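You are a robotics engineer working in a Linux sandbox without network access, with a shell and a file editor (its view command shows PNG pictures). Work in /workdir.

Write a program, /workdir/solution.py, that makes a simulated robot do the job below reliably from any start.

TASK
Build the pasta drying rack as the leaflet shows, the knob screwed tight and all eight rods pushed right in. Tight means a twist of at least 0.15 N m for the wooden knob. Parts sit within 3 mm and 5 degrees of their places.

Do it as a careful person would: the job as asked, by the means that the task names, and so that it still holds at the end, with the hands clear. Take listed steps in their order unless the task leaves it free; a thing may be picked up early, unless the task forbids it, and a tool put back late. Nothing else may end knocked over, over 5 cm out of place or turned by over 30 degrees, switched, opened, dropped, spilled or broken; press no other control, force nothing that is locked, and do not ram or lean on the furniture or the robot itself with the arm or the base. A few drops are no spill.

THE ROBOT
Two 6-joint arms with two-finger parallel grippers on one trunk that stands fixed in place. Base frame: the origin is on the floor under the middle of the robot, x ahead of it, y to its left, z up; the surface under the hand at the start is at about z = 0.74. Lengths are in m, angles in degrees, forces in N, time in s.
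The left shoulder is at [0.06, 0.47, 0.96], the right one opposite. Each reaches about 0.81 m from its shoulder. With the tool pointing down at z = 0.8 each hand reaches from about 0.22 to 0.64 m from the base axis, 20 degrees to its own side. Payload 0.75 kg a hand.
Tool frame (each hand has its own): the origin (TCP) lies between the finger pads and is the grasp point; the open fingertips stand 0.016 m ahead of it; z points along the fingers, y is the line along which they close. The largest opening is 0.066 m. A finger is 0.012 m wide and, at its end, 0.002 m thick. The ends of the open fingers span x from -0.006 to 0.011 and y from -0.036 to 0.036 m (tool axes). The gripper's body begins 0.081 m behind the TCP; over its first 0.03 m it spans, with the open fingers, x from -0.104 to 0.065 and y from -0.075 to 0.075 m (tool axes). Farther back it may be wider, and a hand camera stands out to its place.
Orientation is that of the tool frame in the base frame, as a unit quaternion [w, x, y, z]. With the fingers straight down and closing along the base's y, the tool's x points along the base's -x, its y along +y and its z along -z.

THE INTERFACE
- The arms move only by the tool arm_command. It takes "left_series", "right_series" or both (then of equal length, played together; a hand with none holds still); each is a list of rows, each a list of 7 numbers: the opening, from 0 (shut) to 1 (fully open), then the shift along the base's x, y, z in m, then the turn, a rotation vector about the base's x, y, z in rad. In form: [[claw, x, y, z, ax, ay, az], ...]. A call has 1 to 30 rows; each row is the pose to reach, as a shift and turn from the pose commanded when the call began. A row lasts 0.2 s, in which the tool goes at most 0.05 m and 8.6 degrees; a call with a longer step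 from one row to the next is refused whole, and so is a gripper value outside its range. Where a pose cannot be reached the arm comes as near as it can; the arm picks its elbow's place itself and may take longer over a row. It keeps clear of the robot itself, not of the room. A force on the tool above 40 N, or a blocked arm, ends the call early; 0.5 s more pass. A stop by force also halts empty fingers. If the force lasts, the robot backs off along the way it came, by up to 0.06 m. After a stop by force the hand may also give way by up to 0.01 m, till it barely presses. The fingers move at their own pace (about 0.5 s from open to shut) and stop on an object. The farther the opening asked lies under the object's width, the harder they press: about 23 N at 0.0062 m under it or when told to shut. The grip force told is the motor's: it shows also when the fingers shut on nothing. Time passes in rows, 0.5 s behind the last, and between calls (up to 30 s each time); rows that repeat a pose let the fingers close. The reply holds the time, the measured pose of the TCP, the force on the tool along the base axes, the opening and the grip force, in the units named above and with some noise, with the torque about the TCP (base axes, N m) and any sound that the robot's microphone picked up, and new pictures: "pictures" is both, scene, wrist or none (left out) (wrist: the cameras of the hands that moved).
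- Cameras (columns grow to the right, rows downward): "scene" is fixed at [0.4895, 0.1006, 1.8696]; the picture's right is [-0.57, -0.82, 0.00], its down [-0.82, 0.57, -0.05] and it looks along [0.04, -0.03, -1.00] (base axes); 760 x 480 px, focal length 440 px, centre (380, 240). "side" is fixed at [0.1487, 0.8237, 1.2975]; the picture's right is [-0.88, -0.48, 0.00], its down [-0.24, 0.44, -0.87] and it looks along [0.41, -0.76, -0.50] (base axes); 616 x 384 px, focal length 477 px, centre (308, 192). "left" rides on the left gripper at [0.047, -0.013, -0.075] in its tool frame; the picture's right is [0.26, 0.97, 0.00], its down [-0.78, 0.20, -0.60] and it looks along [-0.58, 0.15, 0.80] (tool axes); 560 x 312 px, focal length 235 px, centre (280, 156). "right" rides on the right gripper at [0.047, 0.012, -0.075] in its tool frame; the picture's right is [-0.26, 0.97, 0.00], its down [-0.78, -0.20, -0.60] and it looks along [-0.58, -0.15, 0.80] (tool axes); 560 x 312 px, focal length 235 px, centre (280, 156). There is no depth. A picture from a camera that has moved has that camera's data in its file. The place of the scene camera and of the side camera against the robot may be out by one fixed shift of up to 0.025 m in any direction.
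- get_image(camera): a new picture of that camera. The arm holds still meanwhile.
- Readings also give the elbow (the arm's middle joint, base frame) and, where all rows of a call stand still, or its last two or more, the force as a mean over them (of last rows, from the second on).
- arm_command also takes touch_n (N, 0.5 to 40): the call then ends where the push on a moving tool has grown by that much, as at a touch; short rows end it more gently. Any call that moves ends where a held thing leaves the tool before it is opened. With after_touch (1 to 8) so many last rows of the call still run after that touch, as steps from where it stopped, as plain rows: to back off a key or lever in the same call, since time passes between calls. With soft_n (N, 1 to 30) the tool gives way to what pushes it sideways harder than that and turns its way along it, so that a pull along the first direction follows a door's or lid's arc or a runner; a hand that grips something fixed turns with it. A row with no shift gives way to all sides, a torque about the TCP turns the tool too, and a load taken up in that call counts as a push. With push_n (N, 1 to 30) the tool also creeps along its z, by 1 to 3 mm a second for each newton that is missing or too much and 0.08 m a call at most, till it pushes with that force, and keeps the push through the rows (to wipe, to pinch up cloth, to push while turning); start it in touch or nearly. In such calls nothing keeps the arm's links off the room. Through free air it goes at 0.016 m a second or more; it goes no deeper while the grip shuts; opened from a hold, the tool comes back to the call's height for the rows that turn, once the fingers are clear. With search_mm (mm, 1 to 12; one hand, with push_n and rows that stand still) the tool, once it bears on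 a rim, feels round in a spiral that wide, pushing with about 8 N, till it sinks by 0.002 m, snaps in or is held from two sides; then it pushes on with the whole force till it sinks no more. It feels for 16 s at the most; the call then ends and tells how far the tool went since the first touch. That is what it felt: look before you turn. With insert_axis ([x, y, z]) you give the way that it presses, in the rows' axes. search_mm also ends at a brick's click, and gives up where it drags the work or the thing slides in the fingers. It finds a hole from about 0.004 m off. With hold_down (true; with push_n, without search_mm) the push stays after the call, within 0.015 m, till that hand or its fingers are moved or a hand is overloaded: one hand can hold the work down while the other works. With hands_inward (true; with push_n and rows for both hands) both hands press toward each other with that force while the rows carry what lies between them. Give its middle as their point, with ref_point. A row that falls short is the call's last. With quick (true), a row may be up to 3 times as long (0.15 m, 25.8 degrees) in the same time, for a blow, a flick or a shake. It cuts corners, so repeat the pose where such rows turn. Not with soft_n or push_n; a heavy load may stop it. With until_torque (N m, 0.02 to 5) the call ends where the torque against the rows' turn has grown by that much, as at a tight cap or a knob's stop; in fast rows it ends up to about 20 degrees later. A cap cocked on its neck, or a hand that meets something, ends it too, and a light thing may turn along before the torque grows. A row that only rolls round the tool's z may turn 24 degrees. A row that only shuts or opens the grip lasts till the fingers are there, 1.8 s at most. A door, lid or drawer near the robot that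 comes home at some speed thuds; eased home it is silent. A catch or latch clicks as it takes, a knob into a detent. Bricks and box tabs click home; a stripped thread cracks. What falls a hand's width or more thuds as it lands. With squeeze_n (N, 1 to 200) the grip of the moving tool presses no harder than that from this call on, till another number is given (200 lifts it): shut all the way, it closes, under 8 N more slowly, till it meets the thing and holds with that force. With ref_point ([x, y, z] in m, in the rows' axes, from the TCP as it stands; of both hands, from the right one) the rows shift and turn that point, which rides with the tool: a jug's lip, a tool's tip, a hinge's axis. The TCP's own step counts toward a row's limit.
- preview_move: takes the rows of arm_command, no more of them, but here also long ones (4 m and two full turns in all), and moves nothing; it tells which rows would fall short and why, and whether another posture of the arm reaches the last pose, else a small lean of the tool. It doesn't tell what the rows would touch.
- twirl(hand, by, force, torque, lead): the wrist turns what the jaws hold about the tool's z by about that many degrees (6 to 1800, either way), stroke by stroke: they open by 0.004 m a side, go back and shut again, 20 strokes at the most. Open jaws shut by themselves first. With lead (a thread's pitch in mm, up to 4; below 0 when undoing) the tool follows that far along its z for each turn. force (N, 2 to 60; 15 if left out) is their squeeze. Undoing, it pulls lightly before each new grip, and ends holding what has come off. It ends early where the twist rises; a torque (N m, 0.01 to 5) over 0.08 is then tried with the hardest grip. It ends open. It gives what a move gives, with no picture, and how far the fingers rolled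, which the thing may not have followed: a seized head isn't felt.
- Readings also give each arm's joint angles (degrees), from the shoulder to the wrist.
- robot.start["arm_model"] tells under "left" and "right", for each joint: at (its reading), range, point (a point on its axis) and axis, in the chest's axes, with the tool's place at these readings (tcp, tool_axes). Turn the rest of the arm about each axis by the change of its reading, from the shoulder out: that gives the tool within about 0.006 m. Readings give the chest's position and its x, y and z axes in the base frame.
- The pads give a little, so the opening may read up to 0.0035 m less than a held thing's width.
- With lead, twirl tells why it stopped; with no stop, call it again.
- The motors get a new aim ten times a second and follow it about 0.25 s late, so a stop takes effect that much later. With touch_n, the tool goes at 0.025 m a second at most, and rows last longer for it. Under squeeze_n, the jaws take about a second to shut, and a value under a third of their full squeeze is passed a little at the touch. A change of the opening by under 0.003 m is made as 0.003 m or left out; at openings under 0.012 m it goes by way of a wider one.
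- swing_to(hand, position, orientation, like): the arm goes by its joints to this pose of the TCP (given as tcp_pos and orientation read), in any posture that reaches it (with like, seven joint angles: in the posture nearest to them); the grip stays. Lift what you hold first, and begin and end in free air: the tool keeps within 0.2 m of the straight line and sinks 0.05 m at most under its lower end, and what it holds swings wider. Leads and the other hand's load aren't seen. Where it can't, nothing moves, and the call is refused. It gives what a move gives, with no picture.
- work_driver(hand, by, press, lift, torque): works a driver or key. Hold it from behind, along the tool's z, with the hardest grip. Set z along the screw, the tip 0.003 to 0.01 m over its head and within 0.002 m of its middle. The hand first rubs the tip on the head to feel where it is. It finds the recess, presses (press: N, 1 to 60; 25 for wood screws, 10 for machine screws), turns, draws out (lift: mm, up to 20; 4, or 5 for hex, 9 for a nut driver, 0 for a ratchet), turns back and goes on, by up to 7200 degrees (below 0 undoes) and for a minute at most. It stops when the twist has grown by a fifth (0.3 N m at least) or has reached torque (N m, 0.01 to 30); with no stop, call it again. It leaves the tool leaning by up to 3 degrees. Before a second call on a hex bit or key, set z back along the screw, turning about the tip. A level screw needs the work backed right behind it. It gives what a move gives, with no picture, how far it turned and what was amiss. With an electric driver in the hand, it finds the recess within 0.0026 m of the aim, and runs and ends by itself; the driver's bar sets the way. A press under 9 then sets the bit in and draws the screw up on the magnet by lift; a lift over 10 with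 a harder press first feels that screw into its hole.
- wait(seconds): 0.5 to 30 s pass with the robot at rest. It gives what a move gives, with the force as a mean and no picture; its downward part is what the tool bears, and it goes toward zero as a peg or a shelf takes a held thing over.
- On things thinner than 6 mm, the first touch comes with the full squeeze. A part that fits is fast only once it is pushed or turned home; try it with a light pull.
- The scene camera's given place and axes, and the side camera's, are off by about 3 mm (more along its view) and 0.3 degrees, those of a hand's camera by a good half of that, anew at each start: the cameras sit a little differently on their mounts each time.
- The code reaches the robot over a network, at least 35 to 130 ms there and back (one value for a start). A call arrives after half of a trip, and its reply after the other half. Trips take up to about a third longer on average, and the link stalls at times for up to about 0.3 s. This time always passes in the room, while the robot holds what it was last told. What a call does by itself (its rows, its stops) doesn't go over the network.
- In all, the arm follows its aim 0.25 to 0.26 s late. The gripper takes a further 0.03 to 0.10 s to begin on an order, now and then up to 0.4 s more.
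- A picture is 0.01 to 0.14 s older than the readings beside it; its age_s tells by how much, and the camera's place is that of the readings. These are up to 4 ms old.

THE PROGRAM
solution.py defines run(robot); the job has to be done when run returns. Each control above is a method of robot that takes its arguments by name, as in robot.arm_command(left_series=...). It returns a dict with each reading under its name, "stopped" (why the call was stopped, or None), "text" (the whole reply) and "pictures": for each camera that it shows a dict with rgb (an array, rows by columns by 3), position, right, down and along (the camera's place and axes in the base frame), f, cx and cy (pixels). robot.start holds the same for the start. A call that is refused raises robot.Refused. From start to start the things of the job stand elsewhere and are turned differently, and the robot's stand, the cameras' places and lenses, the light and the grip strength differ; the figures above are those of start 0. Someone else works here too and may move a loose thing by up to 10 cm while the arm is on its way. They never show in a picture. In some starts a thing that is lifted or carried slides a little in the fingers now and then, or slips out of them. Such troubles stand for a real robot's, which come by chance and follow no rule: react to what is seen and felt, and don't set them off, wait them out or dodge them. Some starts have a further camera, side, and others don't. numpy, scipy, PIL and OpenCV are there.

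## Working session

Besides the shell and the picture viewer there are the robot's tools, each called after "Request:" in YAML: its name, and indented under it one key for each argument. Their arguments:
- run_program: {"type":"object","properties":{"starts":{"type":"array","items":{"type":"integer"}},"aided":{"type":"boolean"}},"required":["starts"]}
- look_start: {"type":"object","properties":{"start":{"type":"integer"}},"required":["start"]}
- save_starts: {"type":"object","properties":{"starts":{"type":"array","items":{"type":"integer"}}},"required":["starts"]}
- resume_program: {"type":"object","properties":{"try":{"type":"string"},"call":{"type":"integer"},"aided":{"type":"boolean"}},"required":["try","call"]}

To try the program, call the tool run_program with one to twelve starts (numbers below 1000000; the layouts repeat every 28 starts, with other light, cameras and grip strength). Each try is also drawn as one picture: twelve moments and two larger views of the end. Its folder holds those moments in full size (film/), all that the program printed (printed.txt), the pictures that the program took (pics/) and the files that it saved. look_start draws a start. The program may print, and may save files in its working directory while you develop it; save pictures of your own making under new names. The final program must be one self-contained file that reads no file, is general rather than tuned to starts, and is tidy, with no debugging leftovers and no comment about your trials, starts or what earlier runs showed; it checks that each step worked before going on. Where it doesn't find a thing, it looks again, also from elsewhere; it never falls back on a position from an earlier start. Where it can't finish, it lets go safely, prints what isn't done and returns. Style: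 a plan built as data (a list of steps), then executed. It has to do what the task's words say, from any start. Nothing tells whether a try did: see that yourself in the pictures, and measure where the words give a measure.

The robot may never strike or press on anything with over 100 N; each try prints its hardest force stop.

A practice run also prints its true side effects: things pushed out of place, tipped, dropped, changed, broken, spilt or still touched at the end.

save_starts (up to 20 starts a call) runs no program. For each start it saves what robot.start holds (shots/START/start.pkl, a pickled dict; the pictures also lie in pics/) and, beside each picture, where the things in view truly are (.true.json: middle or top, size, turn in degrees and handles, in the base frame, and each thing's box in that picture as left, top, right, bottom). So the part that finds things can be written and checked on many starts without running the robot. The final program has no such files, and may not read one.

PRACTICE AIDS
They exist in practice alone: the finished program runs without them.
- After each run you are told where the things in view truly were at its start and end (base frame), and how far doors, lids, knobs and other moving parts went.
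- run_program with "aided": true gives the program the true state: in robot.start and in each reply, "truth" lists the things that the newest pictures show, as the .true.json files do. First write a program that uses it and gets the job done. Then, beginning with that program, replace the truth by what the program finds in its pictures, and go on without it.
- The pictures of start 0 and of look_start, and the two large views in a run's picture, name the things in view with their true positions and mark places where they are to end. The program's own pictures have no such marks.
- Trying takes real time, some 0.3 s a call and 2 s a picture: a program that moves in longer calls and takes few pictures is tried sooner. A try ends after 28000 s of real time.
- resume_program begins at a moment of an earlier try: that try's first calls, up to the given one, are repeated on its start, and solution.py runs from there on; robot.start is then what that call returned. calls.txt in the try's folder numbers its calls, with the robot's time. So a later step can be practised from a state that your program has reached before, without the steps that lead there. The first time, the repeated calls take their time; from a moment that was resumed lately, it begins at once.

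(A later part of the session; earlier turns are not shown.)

```bash
cd /workdir; ls dev/src; wc -l dev/src/*; awk 'length>120{print FILENAME": "FNR": "length}' dev/src/*; cat dev/dry.py
```

```text
00_base.py
10_arm.py
20_shapes.py
30_fit.py
35_space.py
40_world.py
45_search.py
50_calibrate.py
55_lookout.py
60_hands.py
65_join.py
70_rack.py
90_run.py
   116 dev/src/00_base.py
   255 dev/src/10_arm.py
   155 dev/src/20_shapes.py
   267 dev/src/30_fit.py
   180 dev/src/35_space.py
   287 dev/src/40_world.py
   138 dev/src/45_search.py
   106 dev/src/50_calibrate.py
   157 dev/src/55_lookout.py
   297 dev/src/60_hands.py
   394 dev/src/65_join.py
   281 dev/src/70_rack.py
     4 dev/src/90_run.py
  2637 total
dev/src/40_world.py: 182: 223
dev/src/40_world.py: 215: 150
dev/src/40_world.py: 218: 121
dev/src/40_world.py: 237: 161
dev/src/50_calibrate.py: 87: 129
dev/src/55_lookout.py: 116: 221
dev/src/55_lookout.py: 119: 155
dev/src/60_hands.py: 266: 422
dev/src/65_join.py: 49: 165
dev/src/65_join.py: 201: 219
dev/src/65_join.py: 217: 156
dev/src/65_join.py: 222: 162
dev/src/65_join.py: 236: 126
dev/src/65_join.py: 253: 253
dev/src/65_join.py: 265: 152
dev/src/65_join.py: 275: 183
dev/src/65_join.py: 333: 193
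dev/src/65_join.py: 377: 158
dev/src/70_rack.py: 163: 125
# dry.py a b : whole plan with an ideal robot and perfect perception
exec(open('/workdir/dev/load.py').read())
import types
VERB=len(sys.argv)>3
N=[]; VT=float(os.environ.get('VT',7))
def note(*a):
    N.append(a)
    if VERB and a[0] not in('settle','misfit','enter','pushed','turn','closed','shortfall','dragged','inspect','entered'): print('   ',*a)
def keep_fit(*a): pass
def checkpoint(*a): pass
def servo_log(*a): pass
def truth_of(*a): return None
Chain.slack=lambda s,q:(np.zeros(6),np.zeros(6))
STIFFNESS=np.full(6,1e9)
class Fake:
    class Refused(Exception): pass
    def __init__(s,st):
        s.start=dict(st); s.r=dict(st); s.t=0; s.calls=0; s.pics=0; s.turned=0
        s.ch={h:Chain(st,h) for h in HANDS}; s.q={h:np.array(st[h+'_joint angles'])[MOVING_JOINTS]*DEG for h in HANDS}; s.g={h:1. for h in HANDS}
    def reply(s,dt):
        s.t+=dt+.6; s.calls+=1; r={'stopped':None,'time_s':s.t}
        for h in HANDS:
            r[h+'_joint angles']=np.insert(s.q[h]/DEG,2,0); r[h+'_tcp_pos']=s.ch[h].pose(s.q[h]).p
            r[h+'_moment']=[0,0,.3 if s.turned>7*2*np.pi else 0]
        return r
    def arm_command(s,**k):
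        h=[h for h in HANDS if h+'_series' in k][0]; rows=np.array(k[h+'_series']); P=s.ch[h].pose(s.q[h]); q0=s.q[h]
        for row in rows:
            q=s.ch[h].posture(Pose(P.p+row[1:4],turn(row[4:])@P.R))
            if q is None or np.abs(q-s.q[h]).max()>1: print('BAD ROW',h,s.q[h]/DEG,q); q=s.q[h] if q is None else q
            s.q[h]=q
        if s.g[h]==0 and np.abs(q0-s.q[h])[:5].max()<.01 and s.W.things['knob'].carrier is s.W.things['post']: s.turned+=abs(q0[5]-s.q[h][5])
        r=s.reply(.2*len(rows))
        if rows[-1,0]!=s.g[h]:
            s.g[h]=rows[-1,0]; r[h+'_opening']=s.g[h]*.066
            if s.g[h]==0:
                p=s.ch[h].pose(s.q[h])((0,0,.008)); t=min((t for t in s.W.things.values() if t.kind in WIDTHS),key=lambda t:min(norm(t.pose((0,0,z))-p) for z in GRIP_POINTS[t.kind]))
                r[h+'_opening']=WIDTHS[t.kind]-.001 if min(norm(t.pose((0,0,z))-p) for z in GRIP_POINTS[t.kind])<.025 else 0
        return r
    def swing_to(s,hand,position,orientation,like):
        s.q[hand]=np.array(like)[MOVING_JOINTS]*DEG; return s.reply(1.5)
def shoot(s,n): s.link.robot.pics+=1; return types.SimpleNamespace(name=n)
_V={}; _view=World.view
def fview(s,shot):
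    if shot.name not in HANDS: return shot
    if shot.name not in _V:
        v=View(s.link.robot.start['pictures'][shot.name],s.mounts[shot.name]); v.mask_fingers(Pose(),FULL_OPENING); v.name=shot.name; _V[shot.name]=v
    v=copy.copy(_V[shot.name]); v.camera=s.arms[shot.name].pose@s.mounts[shot.name]; return v
World.find_ends=lambda *a:0; World.shoot=shoot; World.view=fview; World.gauge=lambda s,v,r:len(v)>2 or len(N)%3>0
Joint.beyond=lambda s,c:0.
def locate(s,views,things,wide=1):
    return types.SimpleNamespace(sightings=[],match={t.name:1 for t in things},seen={t.name:99 for t in things},places={t:t.seat if t.name=='knob' and t.seat and not t.arm else t.place for t in things})
World.locate=locate; Lookout.review=lambda s:None
def dry(k):
    st=pickle.load(open(f'/workdir/shots/{k}/start.pkl','rb')); F=Fake(st); W=World(Link(F)); F.W=W
    TT={}
    for f in glob.glob(f'/workdir/shots/{k}/pics/*.true.json'):
        for t in json.load(open(f))['things']: TT[t['name'],tuple(t['centre'])]=t
    T=truth_things([t for t in TT.values() if t['name']!='leaflet'])
    def survey(s):
        W.things={n:Thing(n,P) for n,P in T.items() if n in SHAPES or n[:3] in('rod','res')}
        v=View(st['pictures']['scene'],W.overhead); W.things['leaflet']=Thing('leaflet',Search(v,'leaflet').best()[1])
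        for a in W.arms.values(): a.rest(); W.park(a)
    Lookout.survey=survey; N.clear(); t0=time.process_time()
    if len(T)<17: print(k,'only',sorted(T)); return
    try: build(Rack(W),PLAN)
    except Exception: print(traceback.format_exc()[-900:])
    print(k,'cpu',round(time.process_time()-t0),'sim',round(F.t),'calls',F.calls,'pics',F.pics,'foot',W.things['foot'].pose.p[:2],[a[3] for a in N if a[0]=='drag'],[a[1] for a in N if a[0]=='shift'],'fetch',[a[1:3] for a in N if a[0]=='fetch' and a[2]>3],'vant',' '.join(str((a[2],*a[3])).replace(' ','').replace('0.','.').replace('np.float64','') for a in N if a[0]=='vantage' and (not a[3] or a[3][1]) and a[2]>VT),set(str(a[1]) for a in N if a[0]=='TROUBLE'),flush=True)
if __name__=='__main__':
  for k in (range(int(sys.argv[1]),int(sys.argv[2])) if ',' not in sys.argv[1] else eval(sys.argv[1])): dry(k)
```

```bash
cd /workdir; sed -n 1,290p dev/src/40_world.py | cut -c1-170
```

```text
# ---------------------------------------------------------------- what the robot knows of the room

TABLE = 0.74
FURNITURE = [span((100, 1400), (-1200, 1200), (300, 1000 * TABLE)), span((-300, 190), (-700, 700), (300, 850))]
VIEW_JITTER, VIEW_ERROR = spread(0.6, 0.6, 0.13, 0.13), spread(3, 3, 0.45, 0.45)
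GRIP_DEPTH = 0.008
PLAY = {"post": spread(0.2, 0.4, 0.7, 1.0), "pale hub": spread(0.25, 0.4, 0.5, 1.2),
        "spacer": spread(0.25, 0.4, 0.5, 1.2), "dark hub": spread(0.25, 0.5, 0.5, 1.2), "knob": spread(0.5, 2, 2, 0)}
DROOP = 2.3 * DEG
FAINTNESS = {"knob": 0.08}


def camera_pose(picture):
    U, _, V = np.linalg.svd(np.array([picture["right"], picture["down"], picture["along"]], float).T)
    return Pose(picture["position"], U @ V)


def bulk_of(things):
    return [box for thing in things for box in placed(thing.pose, thing.shape.bulk)]


def lying(things, freedom):
    """Guesses that let the things slide and turn on the table, the rods together with their rests."""
    guesses = {thing: Guess(thing.pose, freedom) for thing in things if thing.kind != "rod"}
    rests = [thing for thing in things if thing.kind == "rest"]
    for rod in (thing for thing in things if thing.kind == "rod"):
        rest = min(rests, key=lambda rest: norm(rest.pose.p - rod.pose.p))
        guesses[rod] = Guess(rest.pose.inv() @ rod.pose, None, guesses[rest])
    return guesses


class Thing:
    """A thing on the table, or carried by a hand or another thing, from which its place then counts."""

    def __init__(self, name, place):
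        self.name, self.place, self.carrier, self.seat = name, place, None, None
        self.missing, self.tumbled, self.entered, self.order = False, False, False, None
        self.kind = name.rstrip("0123456789 ")
        self.shape = SHAPES[self.kind]

    @property
    def pose(self):
        return self.place if self.carrier is None else self.carrier.pose @ self.place

    @property
    def arm(self):
        return self.carrier if isinstance(self.carrier, Arm) else None

    def rests_on(self, other):
        return self is other or isinstance(self.carrier, Thing) and self.carrier.rests_on(other)

    def pose_in(self, view):
        return view.tools[self.arm.name] @ self.place if self.arm else self.pose

    def hand_over(self, carrier, seat=None):
        pose = self.pose
        self.carrier, self.seat, self.entered = carrier, seat, False
        self.place = pose if carrier is None else carrier.pose.inv() @ pose

    def lose(self):
        self.hand_over(None)
        self.missing = True

    def freedom(self, wide):
        """The unknown of its place, and how that moves it; 'wide' widens the ways in which it can slide."""
        if self.arm:
            swivel = 2.0 * wide if self.kind == "knob" else 0.7
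            slide = 0.05 if self.entered else 1.5 * wide
            unknown = Unknown(np.r_[np.array([slide, 0.5, slide]) / 1000, np.array([swivel, 1.5 * wide, swivel]) * DEG])
            return unknown, carried(self.place.shifted(-GRIP_DEPTH * UP))
        spin = min(wide * max(1.0, 0.05 / self.shape.bulk[0][1].max()), 15)
        if self.kind == "foot":
            unknown, change = Unknown(spread(2 * wide, 1.5, 0.4, spin)), carried(Pose(R=self.place.R))
            resting = Pose((*self.place.p[:2], TABLE), rz(self.place.yaw))
        elif self.carrier is None:
            height, tip = (2 * wide, 1.5 * wide) if self.tumbled else (0.8, 0.7 if self.kind == "post" else 0.3)
            return Unknown(spread(2 * wide, height, tip, spin)), carried(Pose(R=self.place.R))
        elif self.kind == "rod":
            out, down = unit(self.seat.p * (1, 1, 0)), -np.sign(self.carrier.pose.R[2, 2]) * UP
            tip = Pose(self.seat.p - out * ROD_LENGTH / 2, np.c_[down, np.cross(out, down), out])
            unknown = Unknown(np.r_[np.array([0.3, 0.2, 2 * wide]) / 1000, np.array([1.5, 0.7, 0]) * DEG])
            change, resting = carried(tip.inv() @ self.seat), tip @ Pose(R=ry(DROOP)) @ tip.inv() @ self.seat
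        else:
            widening = (1, 1, 1, wide, wide, 1) if self.kind == "post" else (1, 1, wide, 1, 1, 1)
            unknown, change, resting = Unknown(PLAY[self.kind] * widening), np.eye(6), self.seat
        unknown.expected = np.linalg.solve(change, self.place.step_to(resting))
        return unknown, change


class Shot:
    """A picture with the joint readings of its moment."""

    def __init__(self, world, name, picture):
        self.name, self.picture = name, picture
        self.joints = {hand: arm.read_q() for hand, arm in world.arms.items()}
        self.openings = {hand: arm.opening for hand, arm in world.arms.items()}
        if name in HANDS:
            chain, q = world.arms[name].chain, self.joints[name]
            tool, read = camera_pose(picture) @ world.told_mounts[name].inv(), chain.pose(q)
            J = chain.jacobian(q, read.p)
            miss = np.r_[tool.p - read.p, rotvec(tool.R @ read.R.T)]
            self.joints[name] = q + J.T @ np.linalg.solve(J @ J.T + 1e-4 * np.eye(6), miss)


class World:
    """Where the cameras and the things are."""

    def __init__(self, link):
        self.link = link
        self.arms = {hand: Arm(link, hand) for hand in HANDS}
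        pictures = link.reading["pictures"]
        self.told_mounts = {hand: self.arms[hand].read_pose().inv() @ camera_pose(pictures[hand]) for hand in HANDS}
        self.mounts = dict(self.told_mounts)
        self.overhead = camera_pose(pictures["scene"])
        self.things = {}

    def all(self, kind):
        return [thing for thing in self.things.values() if thing.kind == kind]

    def nearest_arm(self, point):
        return min(self.arms.values(), key=lambda arm: norm(arm.chain.shoulder - point))

    def other(self, arm):
        return next(other for other in self.arms.values() if other is not arm)

    def held(self, arm):
        return [thing for thing in self.things.values() if thing.arm is arm]

    def free_arms(self):
        return [arm for arm in self.arms.values() if not self.held(arm)]

    def shoot(self, name):
        return Shot(self, name, self.link.call("get_image", camera=name)["pictures"][name])

    def view(self, shot):
        """The shot as the present calibration explains it."""
        joints = {hand: shot.joints[hand] + arm.zero for hand, arm in self.arms.items()}
        tools = {hand: arm.chain.pose(joints[hand]).shifted(arm.shift) for hand, arm in self.arms.items()}
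        view = View(shot.picture, tools[shot.name] @ self.mounts[shot.name] if shot.name in HANDS else self.overhead)
        view.name, view.tools, view.joints = shot.name, tools, joints
        for hand, arm in self.arms.items():
            if hand == shot.name:
                view.mask_fingers(tools[hand], shot.openings[hand])
            else:
                view.solids += arm_boxes(arm, joints[hand], shot.openings[hand])
        return view

    def look(self, name):
        return self.view(self.shoot(name))

    def screened(self, view, sought):
        """The view in which all things but the sought ones only hide what is behind them."""
        view = copy.copy(view)
        view.solids = view.solids + [box for thing in self.things.values() if thing not in sought and not thing.missing
                                     for box in placed(thing.pose_in(view), thing.shape.solids)]
        return view

    def sighting(self, view, camera, guesses):
        bodies = [(thing.name, thing.shape, guess) for thing, guess in guesses.items()]
        return self.screened(view, guesses), camera, bodies

    def locate(self, views, things, wide=1.0):
        """Fits the things to the views, as the first view's arm has it; the fit's 'places' are the result."""
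        things = list(things)
        for thing in things:
            if isinstance(thing.carrier, Thing) and thing.carrier not in things:
                things.append(thing.carrier)
        guesses = {thing: Guess(thing.place, terms=[thing.freedom(wide)]) for thing in things}
        for thing, guess in guesses.items():
            guess.parent = guesses.get(thing.carrier)
        sightings = []
        for view in views:
            held = {thing: Guess(thing.place, None, Guess(view.tools[thing.arm.name]), guess.terms)
                    for thing, guess in guesses.items() if thing.arm}
            near = view.name == views[0].name and norm(view.camera.p - views[0].camera.p) < 0.05
            error = None if view is views[0] else VIEW_JITTER if near else VIEW_ERROR
            sightings.append(self.sighting(view, Guess(view.camera, error), {**guesses, **held}))
        fit = Fit(sightings).search()
        fit.places = {thing: guess.relative() for thing, guess in guesses.items()}
        note("locate", [v.name for v in views], wide, {t.name: (round(fit.match.get(t.name, 0), 2), round(fit.seen.get(t.name, 0)), (g.terms[0][0].value / spread(1, 1, 1,
        keep_fit(fit, "locate")
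        return fit

    def see(self, views, wanted, others=(), wides=(1.0, 4.0), witnessed=False, least=0.5):
        """Updates the things' places; tells whether the wanted ones were found and, if 'witnessed', another."""
        best, bar = None, 0.0
        for wide in wides:
            fit = self.locate(views, [*wanted, *others], wide)
            matches = [fit.match[thing.name] + FAINTNESS.get(thing.kind, 0) if fit.seen.get(thing.name, 0) > 10 else 0
                       for thing in [*wanted, *others]]
            matches = matches[:len(wanted)] + ([max(matches[len(wanted):])] if witnessed else [])
            if min(matches) > least and sum(matches) > bar:
                best, bar = fit, sum(matches) + 0.08
            if best and min(matches) > 0.68:
                break
        if best:
            for thing, place in best.places.items():
                if thing in wanted or thing.kind != "rod":
                    thing.place = place
            for view, (_, camera, _) in zip(views, best.sightings):
                view.camera = camera.pose()
        return best is not None

    def rods_on(self, rest):
        return [rod for rod in self.all("rod") if rod.carrier is None and not rod.missing
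                and level_distance(rod.pose.p, rest.pose.p) < 0.08 and rod.pose.p[2] > TABLE + 0.013]

    def see_rest(self, view, rest):
        """Updates a rest, which slides easily, by the rods on it."""
        rods = self.rods_on(rest)
        guesses = lying([rest, *rods], spread(8, 0.8, 0.3, 2) * (0.3, 1, 1, 1, 1, 1))
        fit = Fit([self.sighting(view, Guess(view.camera), guesses)]).search()
        note("rest", rest.name, (guesses[rest].own.value / spread(1, 1, 1, 1)).round(1).tolist(), {str(k): round(v, 2) for k, v in fit.match.items()})
        if np.mean([fit.match.get(rod.name, 0) for rod in rods]) > 0.65:
            for thing, guess in guesses.items():
                thing.place = Pose((*guess.pose().p[:2], thing.pose.p[2]), rz(guesses[rest].own.value[5]) @ thing.pose.R)

    def find_ends(self, views, rod):
        """Shifts a rod along its axis if the views clearly show its ends elsewhere."""
        steps = np.arange(-125, 126) / 1000
        evidence = sum(rod_evidence(self.screened(view, [rod]), rod.pose_in(view), steps) for view in views)
        scores = np.convolve(evidence, np.abs(steps[40:-40]) <= ROD_LENGTH / 2, "valid")
        shifts = steps[85:-85]
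        gains = scores - scores[shifts == 0] - 50 * np.abs(shifts)
        shift = shifts[gains.argmax()]
        note("ends", rod.name, round(shift * 1e3), round(gains.max(), 1), gains.max() > 2.5 + 280 * abs(shift))
        if gains.max() > 2.5 + 280 * abs(shift):
            rod.place = rod.place @ Pose(shift * UP)

    def gauge(self, views, rod):
        """Updates a rod in its hub from views of the rack; tells whether they show how far it stands out."""
        unknown, change = rod.freedom(3)
        guess = Guess(rod.place, None, Guess(rod.carrier.pose), [(unknown, change)])
        fit = Fit([self.sighting(view, Guess(view.camera), {rod: guess}) for view in views]).search()
        note("gauge", rod.name, round(fit.match.get(rod.name, 0), 2), round(np.sqrt(unknown.doubt[2, 2]) * 1e3, 2), round(norm(guess.relative().p[:2]) * 1e3, 1))
        keep_fit(fit, "gauge")
        if fit.match.get(rod.name, 0) < 0.5:
            return False
        rod.place = guess.relative()
        return unknown.doubt[2, 2] < 0.00065 ** 2

    def obstacles(self, arm, ignore=(), other_at=None):
        """Boxes round all that the arm has to keep clear of."""
        other = self.other(arm)
        boxes = FURNITURE + bulk_of(thing for thing in self.things.values() if not thing.arm and thing not in ignore)
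        for q in [other.aim] if other_at is None else other_at:
            boxes += [(at, half + 0.006) for at, half in arm_boxes(other, q, other.opening)]
            for thing in self.held(other):
                boxes += placed(other.tool(q) @ thing.place, thing.shape.bulk)
        return boxes

    def space(self, arm, ignore=(), opening=None, other_at=None):
        load = [box for thing in self.held(arm) if thing not in ignore for box in placed(thing.place, thing.shape.bulk)]
        return Space(arm, arm.opening if opening is None else opening, self.obstacles(arm, ignore, other_at), load)

    def travel(self, arm, q):
        """Moves the arm to the joint angles, and the other arm out of its way first."""
        if np.abs(q - arm.aim).max() < 0.1 * DEG:
            return
        if self.space(arm).gap(q) < min(0.012, self.space(arm, other_at=[]).gap(q)):
            self.park(self.other(arm))
        try:
            path = self.space(arm).route(arm.aim, q)
        except Trouble:
            self.park(self.other(arm))
            path = self.space(arm).route(arm.aim, q)
        self.space(arm).travel(path)

    def park(self, arm):
        """Draws the arm back to its own side, out of the overhead camera's way."""
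        pose = Pose((0.27, arm.chain.shoulder[1] * 1.1, 1.08), tool_axes(-arm.chain.sense * 15 * DEG, 30 * DEG))
        q, space = arm.solve(pose), self.space(arm)
        if np.abs(q - arm.aim).max() > 6 * DEG:
            space.travel(space.route(arm.aim, q))

    def sight(self, arm, point, azimuth, tilt, roll, distance):
        """Takes a picture with the hand's camera from about this direction, or None where the arm has no room."""
        space, side, outward = self.space(arm), arm.chain.sense, heading(point - arm.chain.shoulder)
        for farther, steeper in itertools.product((0, 0.04, 0.08), (0, 12, 24, 36)):
            R = tool_axes(outward + side * azimuth * DEG, (tilt + steeper) * DEG, side * roll * DEG)
            q = arm.posture(Pose(point - R @ (-0.04, 0, distance + farther), R))
            if space.allows(q) and q[4] > 20 * DEG and space.gap(q) > 0.05:
                self.travel(arm, q)
                return self.shoot(arm.name)
        return None
```

```bash
cd /workdir; cat dev/src/70_rack.py | cut -c1-170; cat dev/src/90_run.py
```

```text
# ---------------------------------------------------------------- the steps of the job

KNOB_REACH, COVERED = 0.492, 0.2
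KNOB_LOOSE, KNOB_TIGHT = 0.2452, 0.239
LEVELS = {"pale hub": POST_SHOULDER, "spacer": POST_SHOULDER + HUB_HEIGHT,
          "dark hub": POST_SHOULDER + HUB_HEIGHT + SPACER_HEIGHT}
TWIST_SOUGHT, TWIST_ENOUGH = 0.28, 0.21


def symmetries(kind):
    """The poses, in its own axes, in which a part takes up the same room."""
    turns = [Pose(R=rz(angle * DEG)) for angle in range(0, 360, 30 if kind in ("rod", "knob") else 90)]
    if kind in ("post", "knob"):
        return turns
    flip = Pose((0, 0, 2 * GRIP_POINTS[kind][0] * (kind != "rod")), rx(np.pi))
    return turns + [each @ flip for each in turns]


class Rack:
    """What it takes to build the rack."""

    def __init__(self, world):
        self.world, self.hands, self.lookout = world, Hands(world), Lookout(world)

    def survey(self):
        self.lookout.survey()

    def empty_hands(self):
        for thing in self.world.things.values():
            if thing.arm:
                self.hands.put_down(thing.arm, thing, thing.pose.p)

    def drags(self):
        """Ways (cost, points, small parts in the way, boxes swept) for the foot to come within the knob's reach."""
        world, foot = self.world, self.world.things["foot"]
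        others = [thing for thing in world.things.values() if thing is not foot and not thing.arm]
        boxes = [(thing, at, half) for thing in others for at, half in placed(thing.pose, thing.shape.bulk)]
        owners, boxes = np.array([box[0].name for box in boxes]), stacked([box[1:] for box in boxes])
        small, overhang = np.isin(owners, SMALL_PARTS), FOOT_HALF * np.abs(foot.pose.R[0, :2]).sum()
        for arm, radius, angle in itertools.product(world.arms.values(), (0.475, 0.45), range(36, 70, 3)):
            x, y, _ = arm.chain.shoulder
            goal = (x, y, TABLE) + radius * rz(-np.sign(y) * angle * DEG)[:, 0]
            if goal[0] - overhang < 0.215:
                continue
            cost = ((level_distance(goal, world.other(arm).chain.shoulder) - 0.58) / 0.05) ** 2
            away = {thing.name: level_distance(goal, thing.pose.p) for thing in others}
            cost += sum((max(0, 0.3 - away[name]) / 0.06) ** 2 for name in ("rest 1", "rest 2", "holder"))
            crowding = {name for name in away if name in SMALL_PARTS and away[name] < 0.15}
            aside = np.cross(UP, unit(goal - foot.pose.p))
            for bend, share in [(0, 0.5), *itertools.product((-0.1, -0.05, 0.05, 0.1), (0.15, 0.5, 0.85))]:
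                corners = [foot.pose.p, foot.pose.p + share * (goal - foot.pose.p) + bend * aside, goal]
                points = np.vstack([np.linspace(a, b, 9)[1:] for a, b in zip(corners, corners[1:])])
                swept = [box for point in points for box in placed(Pose(point, foot.pose.R), foot.shape.bulk)]
                gaps = gaps_between(boxes, stacked(swept))
                now = gaps_between(boxes, stacked(bulk_of([foot])))
                close = gaps < np.minimum(0.022, now - 0.003)
                if not (close & ~small).any():
                    blockers = [thing for thing in others if thing.name in crowding | set(owners[close])]
                    effort = 5 * len(blockers) + 15 * abs(bend) + 3 * norm(goal - foot.pose.p)
                    yield cost + effort, [corners[0], *points[1::2]], blockers, swept

    def bring_foot(self):
        """Slides the foot to where a hand can turn the knob from straight above."""
        world, foot, planner = self.world, self.world.things["foot"], self.hands.planner
        for _ in range(8):
            self.lookout.review()
            if level_distance(foot.pose.p, world.nearest_arm(foot.pose.p).chain.shoulder) < KNOB_REACH:
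                return
            for _, points, blockers, swept in sorted(self.drags(), key=lambda drag: drag[0] + planner.chance()):
                how = planner.drag(foot, points, blockers)
                if how:
                    break
            else:
                self.empty_hands()
                raise Trouble("the foot has no way to come within reach")
            note("drag", how[0].name, np.array(points)[:, :2].round(3).tolist(), [b.name for b in blockers])
            if blockers:
                self.hands.shift(blockers[0], blockers[0].pose.p, [(at, half + 0.02) for at, half in swept])
            else:
                self.hands.drag(foot, points, *how)
            for arm in world.arms.values():
                world.park(arm)
        raise Trouble("the foot does not come within reach")

    def stand_post(self):
        """Stands the post in the foot, after bringing that within reach again if it has been moved."""
        if self.world.things["post"].seat is None:
            self.bring_foot()
        self.hands.join([self.world.things["post"]], self.joint("post"), self.world.arms.values())

    def joint(self, name):
        """Where the named part goes."""
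        things = self.world.things
        post, stack = things["post"], [things[part] for part in reversed(LEVELS) if things[part].seat is not None]
        if name == "post":
            seats = [Pose((0, 0, FOOT_HEIGHT)) @ each for each in symmetries(name)]
            return Joint(things["foot"], seats, (0, 0, FOOT_HEIGHT), -UP, TENON_LENGTH)
        if name == "knob":
            seats = [Pose((0, 0, KNOB_LOOSE)) @ each for each in symmetries(name)]
            return Joint(post, seats, (0, 0, STUD_TOP), -UP, STUD_TOP - KNOB_LOOSE, 10 * DEG, stack)
        seats = [Pose((0, 0, LEVELS[name]), rz(45 * DEG * (name == "dark hub"))) @ each for each in symmetries(name)]
        return Joint(post, seats, (0, 0, NECK_TOP), -UP, NECK_TOP - LEVELS[name], 40 * DEG,
                     [post] + [thing for thing in stack if thing.name != name])

    def fit_part(self, name):
        if self.world.things[name].carrier is None:
            self.lookout.review()
        self.hands.join([self.world.things[name]], self.joint(name), self.world.arms.values())

    def twist(self, arm):
        return abs(arm.read("moment")[2])

    def stroke(self, arm, end, snug):
        """Turns the held knob towards the wrist's end angle; gives the twists felt in small steps once it is snug."""
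        twists, way = [], np.sign(end - arm.aim[5])
        while (end - arm.aim[5]) * way > 5 * DEG:
            if snug:
                arm.roll(arm.aim[5] + way * 4 * DEG, 4 * DEG)
                twists.append(self.twist(arm))
                if max(twists) > TWIST_SOUGHT or len(twists) > 7 and min(twists[-6:]) > 0.14:
                    break
                snug = len(twists) < 6 or max(twists[-6:]) > 0.14
            else:
                angle = arm.aim[5] + way * min(50 * DEG, (end - arm.aim[5]) * way)
                stopped = arm.roll(angle, 8 * DEG, until_torque=0.1)
                snug = stopped or self.twist(arm) > 0.15
                note("turn", round(arm.aim[5] / DEG), stopped, self.twist(arm))
        return twists

    def tighten_knob(self):
        world, knob, joint = self.world, self.world.things["knob"], self.joint("knob")
        if knob.carrier is not joint.carrier:
            self.fit_part("knob")
        arm = world.nearest_arm(knob.pose.p)
        begin, end = arm.zero[5] + np.array([-150, 150]) * DEG * arm.chain.sense

        def grip(height=0.0):
            """The wrist wound back, with the fingers round the knob's rim."""
            point = joint.carrier.pose((0, 0, knob.place.p[2] + 0.028 + height))
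            q = arm.solve(Pose(point, tool_axes(heading(point - arm.chain.shoulder), 0)))
            return np.r_[q[:5], begin]

        arm.set_opening(0.048)
        postures = [grip(), np.r_[grip()[:5], 0], np.r_[grip()[:5], np.pi / 2], grip(0.03)]
        self.hands.post_hands(arm, joint, [(knob.shape, knob.pose, joint.opening)], postures)
        twists = []
        for stroke in range(16):
            if not self.hands.watch(arm, knob, joint, (1, 3)) and stroke == 0:
                raise Trouble("the knob is not to be seen on the post")
            arm.settle(arm.tool(grip()), 0.0012, tries=3)
            arm.set_opening(0)
            try:
                if not self.hands.holds(arm, knob):
                    if arm.opening < 0.015:
                        knob.lose()
                    raise Trouble("the fingers did not close on the knob")
                arm.press(arm.target, -2.5 * UP * (knob.place.p[2] > KNOB_LOOSE - 0.002))
                twists = self.stroke(arm, end, bool(twists) and twists[-1] > 0.14)
            finally:
                arm.set_opening(0.048)
            note("stroke", stroke, round(knob.place.p[2] * 1e3, 1), twists, truth_of(world, "knob"), truth_of(world, "foot"))
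            knob.seat = Pose((0, 0, max(KNOB_TIGHT, knob.seat.p[2] - 0.0008)), knob.seat.R)
            arm.glide(arm.target.shifted(0.02 * UP))
            if max(twists, default=0) > TWIST_SOUGHT or len(twists) > 7 and np.median(twists[-4:]) > TWIST_ENOUGH:
                self.hands.watch(arm, knob, joint, (1, 3))
                note("tight", knob.place.p * 1e3)
                if knob.place.p[2] > KNOB_TIGHT + 0.0028:
                    raise Trouble("the knob has seized before it is down")
                print(f"The knob is down, with a twist of {max(twists):.2f} N m as read at the wrist.")
                return
            arm.roll(begin, 20 * DEG)
        raise Trouble("the knob does not come tight")

    def rod_joint(self, hub, hole):
        mouth = rod_hole(hole)
        seats = [mouth @ Pose((0, 0, ROD_LENGTH / 2 - ROD_DEPTH)) @ each for each in symmetries("rod")]
        witnesses = [hub] + [self.world.things[name] for name in SMALL_PARTS if name != hub.name]
        return Joint(hub, seats, mouth.p, -mouth.R[:, 2], ROD_DEPTH, None, witnesses)

    def rods_in(self, hub, hole):
        return [rod for rod in self.world.all("rod")
                if rod.carrier is hub and unit(rod.seat.p[:2]) @ rod_hole(hole).R[:2, 2] > 0.9]

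    def fit_rod(self, name, number):
        """Fills one hole of the hub; the two holes to the left are the left hand's, the others the right's."""
        world, hub = self.world, self.world.things[name]
        if hub.order is None:
            hub.order = sorted(range(4), key=lambda hole: -(hub.pose @ rod_hole(hole)).p[1])
        rank = (0, 3, 1, 2)[number]
        hole, arm = hub.order[rank], world.arms[HANDS[rank // 2]]
        spare = [rod for rod in world.all("rod") if rod.seat is None and not rod.missing]

        def urgency(rod):
            """Rods that the fitted ones would soon cover come first, then those on the hand's side."""
            away, leftward = level_distance(rod.pose.p, hub.pose.p), rod.pose.p[1] > hub.pose.p[1]
            return not rod.arm, not (rod.tumbled and away < COVERED), leftward != (arm.name == "left"), away

        spare.sort(key=urgency)
        if spare and urgency(spare[0])[-1] < COVERED and self.hands.planner.whim < 2:
            spare = spare[:1]
        self.hands.join(self.rods_in(hub, hole) or spare, self.rod_joint(hub, hole), [arm])

    def recover(self):
        """After a mishap: frees the hands, puts down what keeps failing, and finds what was dropped or moved."""
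        world = self.world
        for arm in world.arms.values():
            arm.rest()
            for thing in world.held(arm):
                if not self.hands.holds(arm, thing):
                    thing.lose()
            if not world.held(arm):
                arm.set_opening(max(arm.opening, 0.03))
            space = world.space(arm)
            for step in (-0.05 * arm.target.R[:, 2], 0.05 * UP) if space.gap(arm.aim) < 0.01 else ():
                q = arm.posture(arm.target.shifted(step))
                if q is not None and space.gap(q) > space.gap(arm.aim) and np.abs(q - arm.aim).max() < 0.6:
                    arm.glide(arm.tool(q), 0.006)
                    break
        for arm in world.arms.values():
            for thing in world.held(arm):
                if self.hands.planner.whim == 3 and thing.kind != "post":
                    thing.tumbled = True
                    self.hands.put_down(arm, thing, thing.pose.p)
            world.park(arm)
        self.lookout.review()

    def withdraw(self):
        """Puts down whatever is still held, and takes the hands clear."""
            self.empty_hands()
        for arm in self.world.arms.values():
            with contextlib.suppress(Trouble):
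                self.world.park(arm)


# ---------------------------------------------------------------- the plan

PLAN = [
    ("find the parts", Rack.survey),
    ("bring the foot within reach", Rack.bring_foot),
    ("stand the post in the foot", Rack.stand_post),
    ("slide the pale hub onto the post", Rack.fit_part, "pale hub"),
    ("slide the spacer onto the post", Rack.fit_part, "spacer"),
    ("slide the dark hub onto the post", Rack.fit_part, "dark hub"),
    ("set the knob on the post", Rack.fit_part, "knob"),
    ("screw the knob tight", Rack.tighten_knob),
    *[(f"push rod {number + 1} into the {hub}", Rack.fit_rod, hub, number)
      for hub in HUBS for number in range(4)],
    *[(f"check rod {number + 1} of the {hub}", Rack.fit_rod, hub, number)
      for number in (0, 2, 1, 3) for hub in HUBS],
]
ATTEMPTS = 10


def carry_out(rack, title, action, *arguments):
    """Does one step, with new attempts after mishaps; tells whether it worked."""
    for attempt in range(ATTEMPTS):
        rack.hands.planner.whim = attempt % 4
        try:
            if attempt and action is not Rack.survey:
                rack.recover()
            action(rack, *arguments)
            return True
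        except Exception as error:
            note("TROUBLE", error, "" if isinstance(error, Trouble) else traceback.format_exc())
            print(f"Mishap in the step '{title}': {str(error).split(';')[0]}.")
    return False


def build(rack, plan):
    for index, step in enumerate(plan):
        note("STEP", step[0], rack.world.link.reading["time_s"], round(time.process_time()))
        if not carry_out(rack, *step):
            print("Not done: " + "; ".join(title for title, *_ in plan[index:]) + ".")
            break
        checkpoint(rack.world, step[0])
    else:
        print("The rack is built.")
    rack.withdraw()


def run(robot):
    build(Rack(World(Link(robot))), PLAN)
```

```bash
cd /workdir; cat dev/final.py; python3 dev/final.py /tmp/final_test.py; awk 'length>120{print FNR": "$0}' /tmp/final_test.py; wc /tmp/final_test.py; sed -i 's/^World.find_ends=lambda \*a:0;/World.see_rest=lambda *a:0; World.find_ends=lambda *a:0;/' dev/dry.py; grep -c see_rest dev/dry.py; (OMP_NUM_THREADS=1 python3 dev/dry.py 0 14 > /tmp/dryA.txt 2>&1 &) ; (OMP_NUM_THREADS=1 python3 dev/dry.py 14 28 > /tmp/dryB.txt 2>&1 &)
```

```text
# final.py -> solution.py : the program without the development lines
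import glob,re,ast,sys
lines=''.join(open(f).read() for f in sorted(glob.glob('/workdir/dev/src/*.py'))).split('\n')
s='\n'.join(l for l in lines if not re.match(r'\s*(note|keep_fit|servo_log|checkpoint)\(',l) and not l.endswith('# dev'))
s=open('/workdir/dev/head.txt').read()+s
T=ast.parse(s); open(sys.argv[1] if len(sys.argv)>1 else '/workdir/solution.py','w').write(s)
import builtins,collections
loads=collections.Counter(n.id for n in ast.walk(T) if isinstance(n,ast.Name) and isinstance(n.ctx,ast.Load))
attrs=collections.Counter(n.attr for n in ast.walk(T) if isinstance(n,ast.Attribute) and isinstance(n.ctx,ast.Load))
top=set()
for n in T.body:
    if isinstance(n,(ast.FunctionDef,ast.ClassDef)): top.add(n.name)
    elif isinstance(n,ast.Assign): top|={m.id for t in n.targets for m in ast.walk(t) if isinstance(m,ast.Name) and isinstance(m.ctx,ast.Store)}
    elif isinstance(n,(ast.Import,ast.ImportFrom)): top|={a.asname or a.name for a in n.names}
print('unused top',[n for n in top if not loads[n]])
for c in T.body:
    for f in (c.body if isinstance(c,ast.ClassDef) else [c]):
        if isinstance(f,ast.FunctionDef):
            st={n.id for n in ast.walk(f) if isinstance(n,ast.Name) and isinstance(n.ctx,ast.Store)}|{a.arg for a in ast.walk(f) if isinstance(a,ast.arg)}|{n.name for n in ast.walk(f) if isinstance(n,(ast.FunctionDef,ast.ExceptHandler)) and n is not f and n.name}
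            ld={n.id for n in ast.walk(f) if isinstance(n,ast.Name) and isinstance(n.ctx,ast.Load)}
            if st-ld-{'_','self'}: print('unused',f.name,st-ld-{'_','self'})
            if ld-st-top-set(dir(builtins)): print('UNDEFINED',f.name,ld-st-top-set(dir(builtins)))
            if c is not f and not attrs[f.name] and not f.name.startswith('__'): print('unused method',f.name)
print('unused attrs',{n.attr for n in ast.walk(T) if isinstance(n,ast.Attribute) and isinstance(n.ctx,ast.Store) and not attrs[n.attr]})
L=s.split('\n'); print(len(L),'lines; over 120:',sum(len(l)>120 for l in L),'over 130:',sum(len(l)>130 for l in L))
unused top []
unused review {'places'}
unused put_down {'place'}
unused shift {'place'}
unused attrs set()
2603 lines; over 120: 1 over 130: 0
1192:                 thing.place = Pose((*guess.pose().p[:2], thing.pose.p[2]), rz(guesses[rest].own.value[5]) @ thing.pose.R)
  2602  15471 131535 /tmp/final_test.py
1
```

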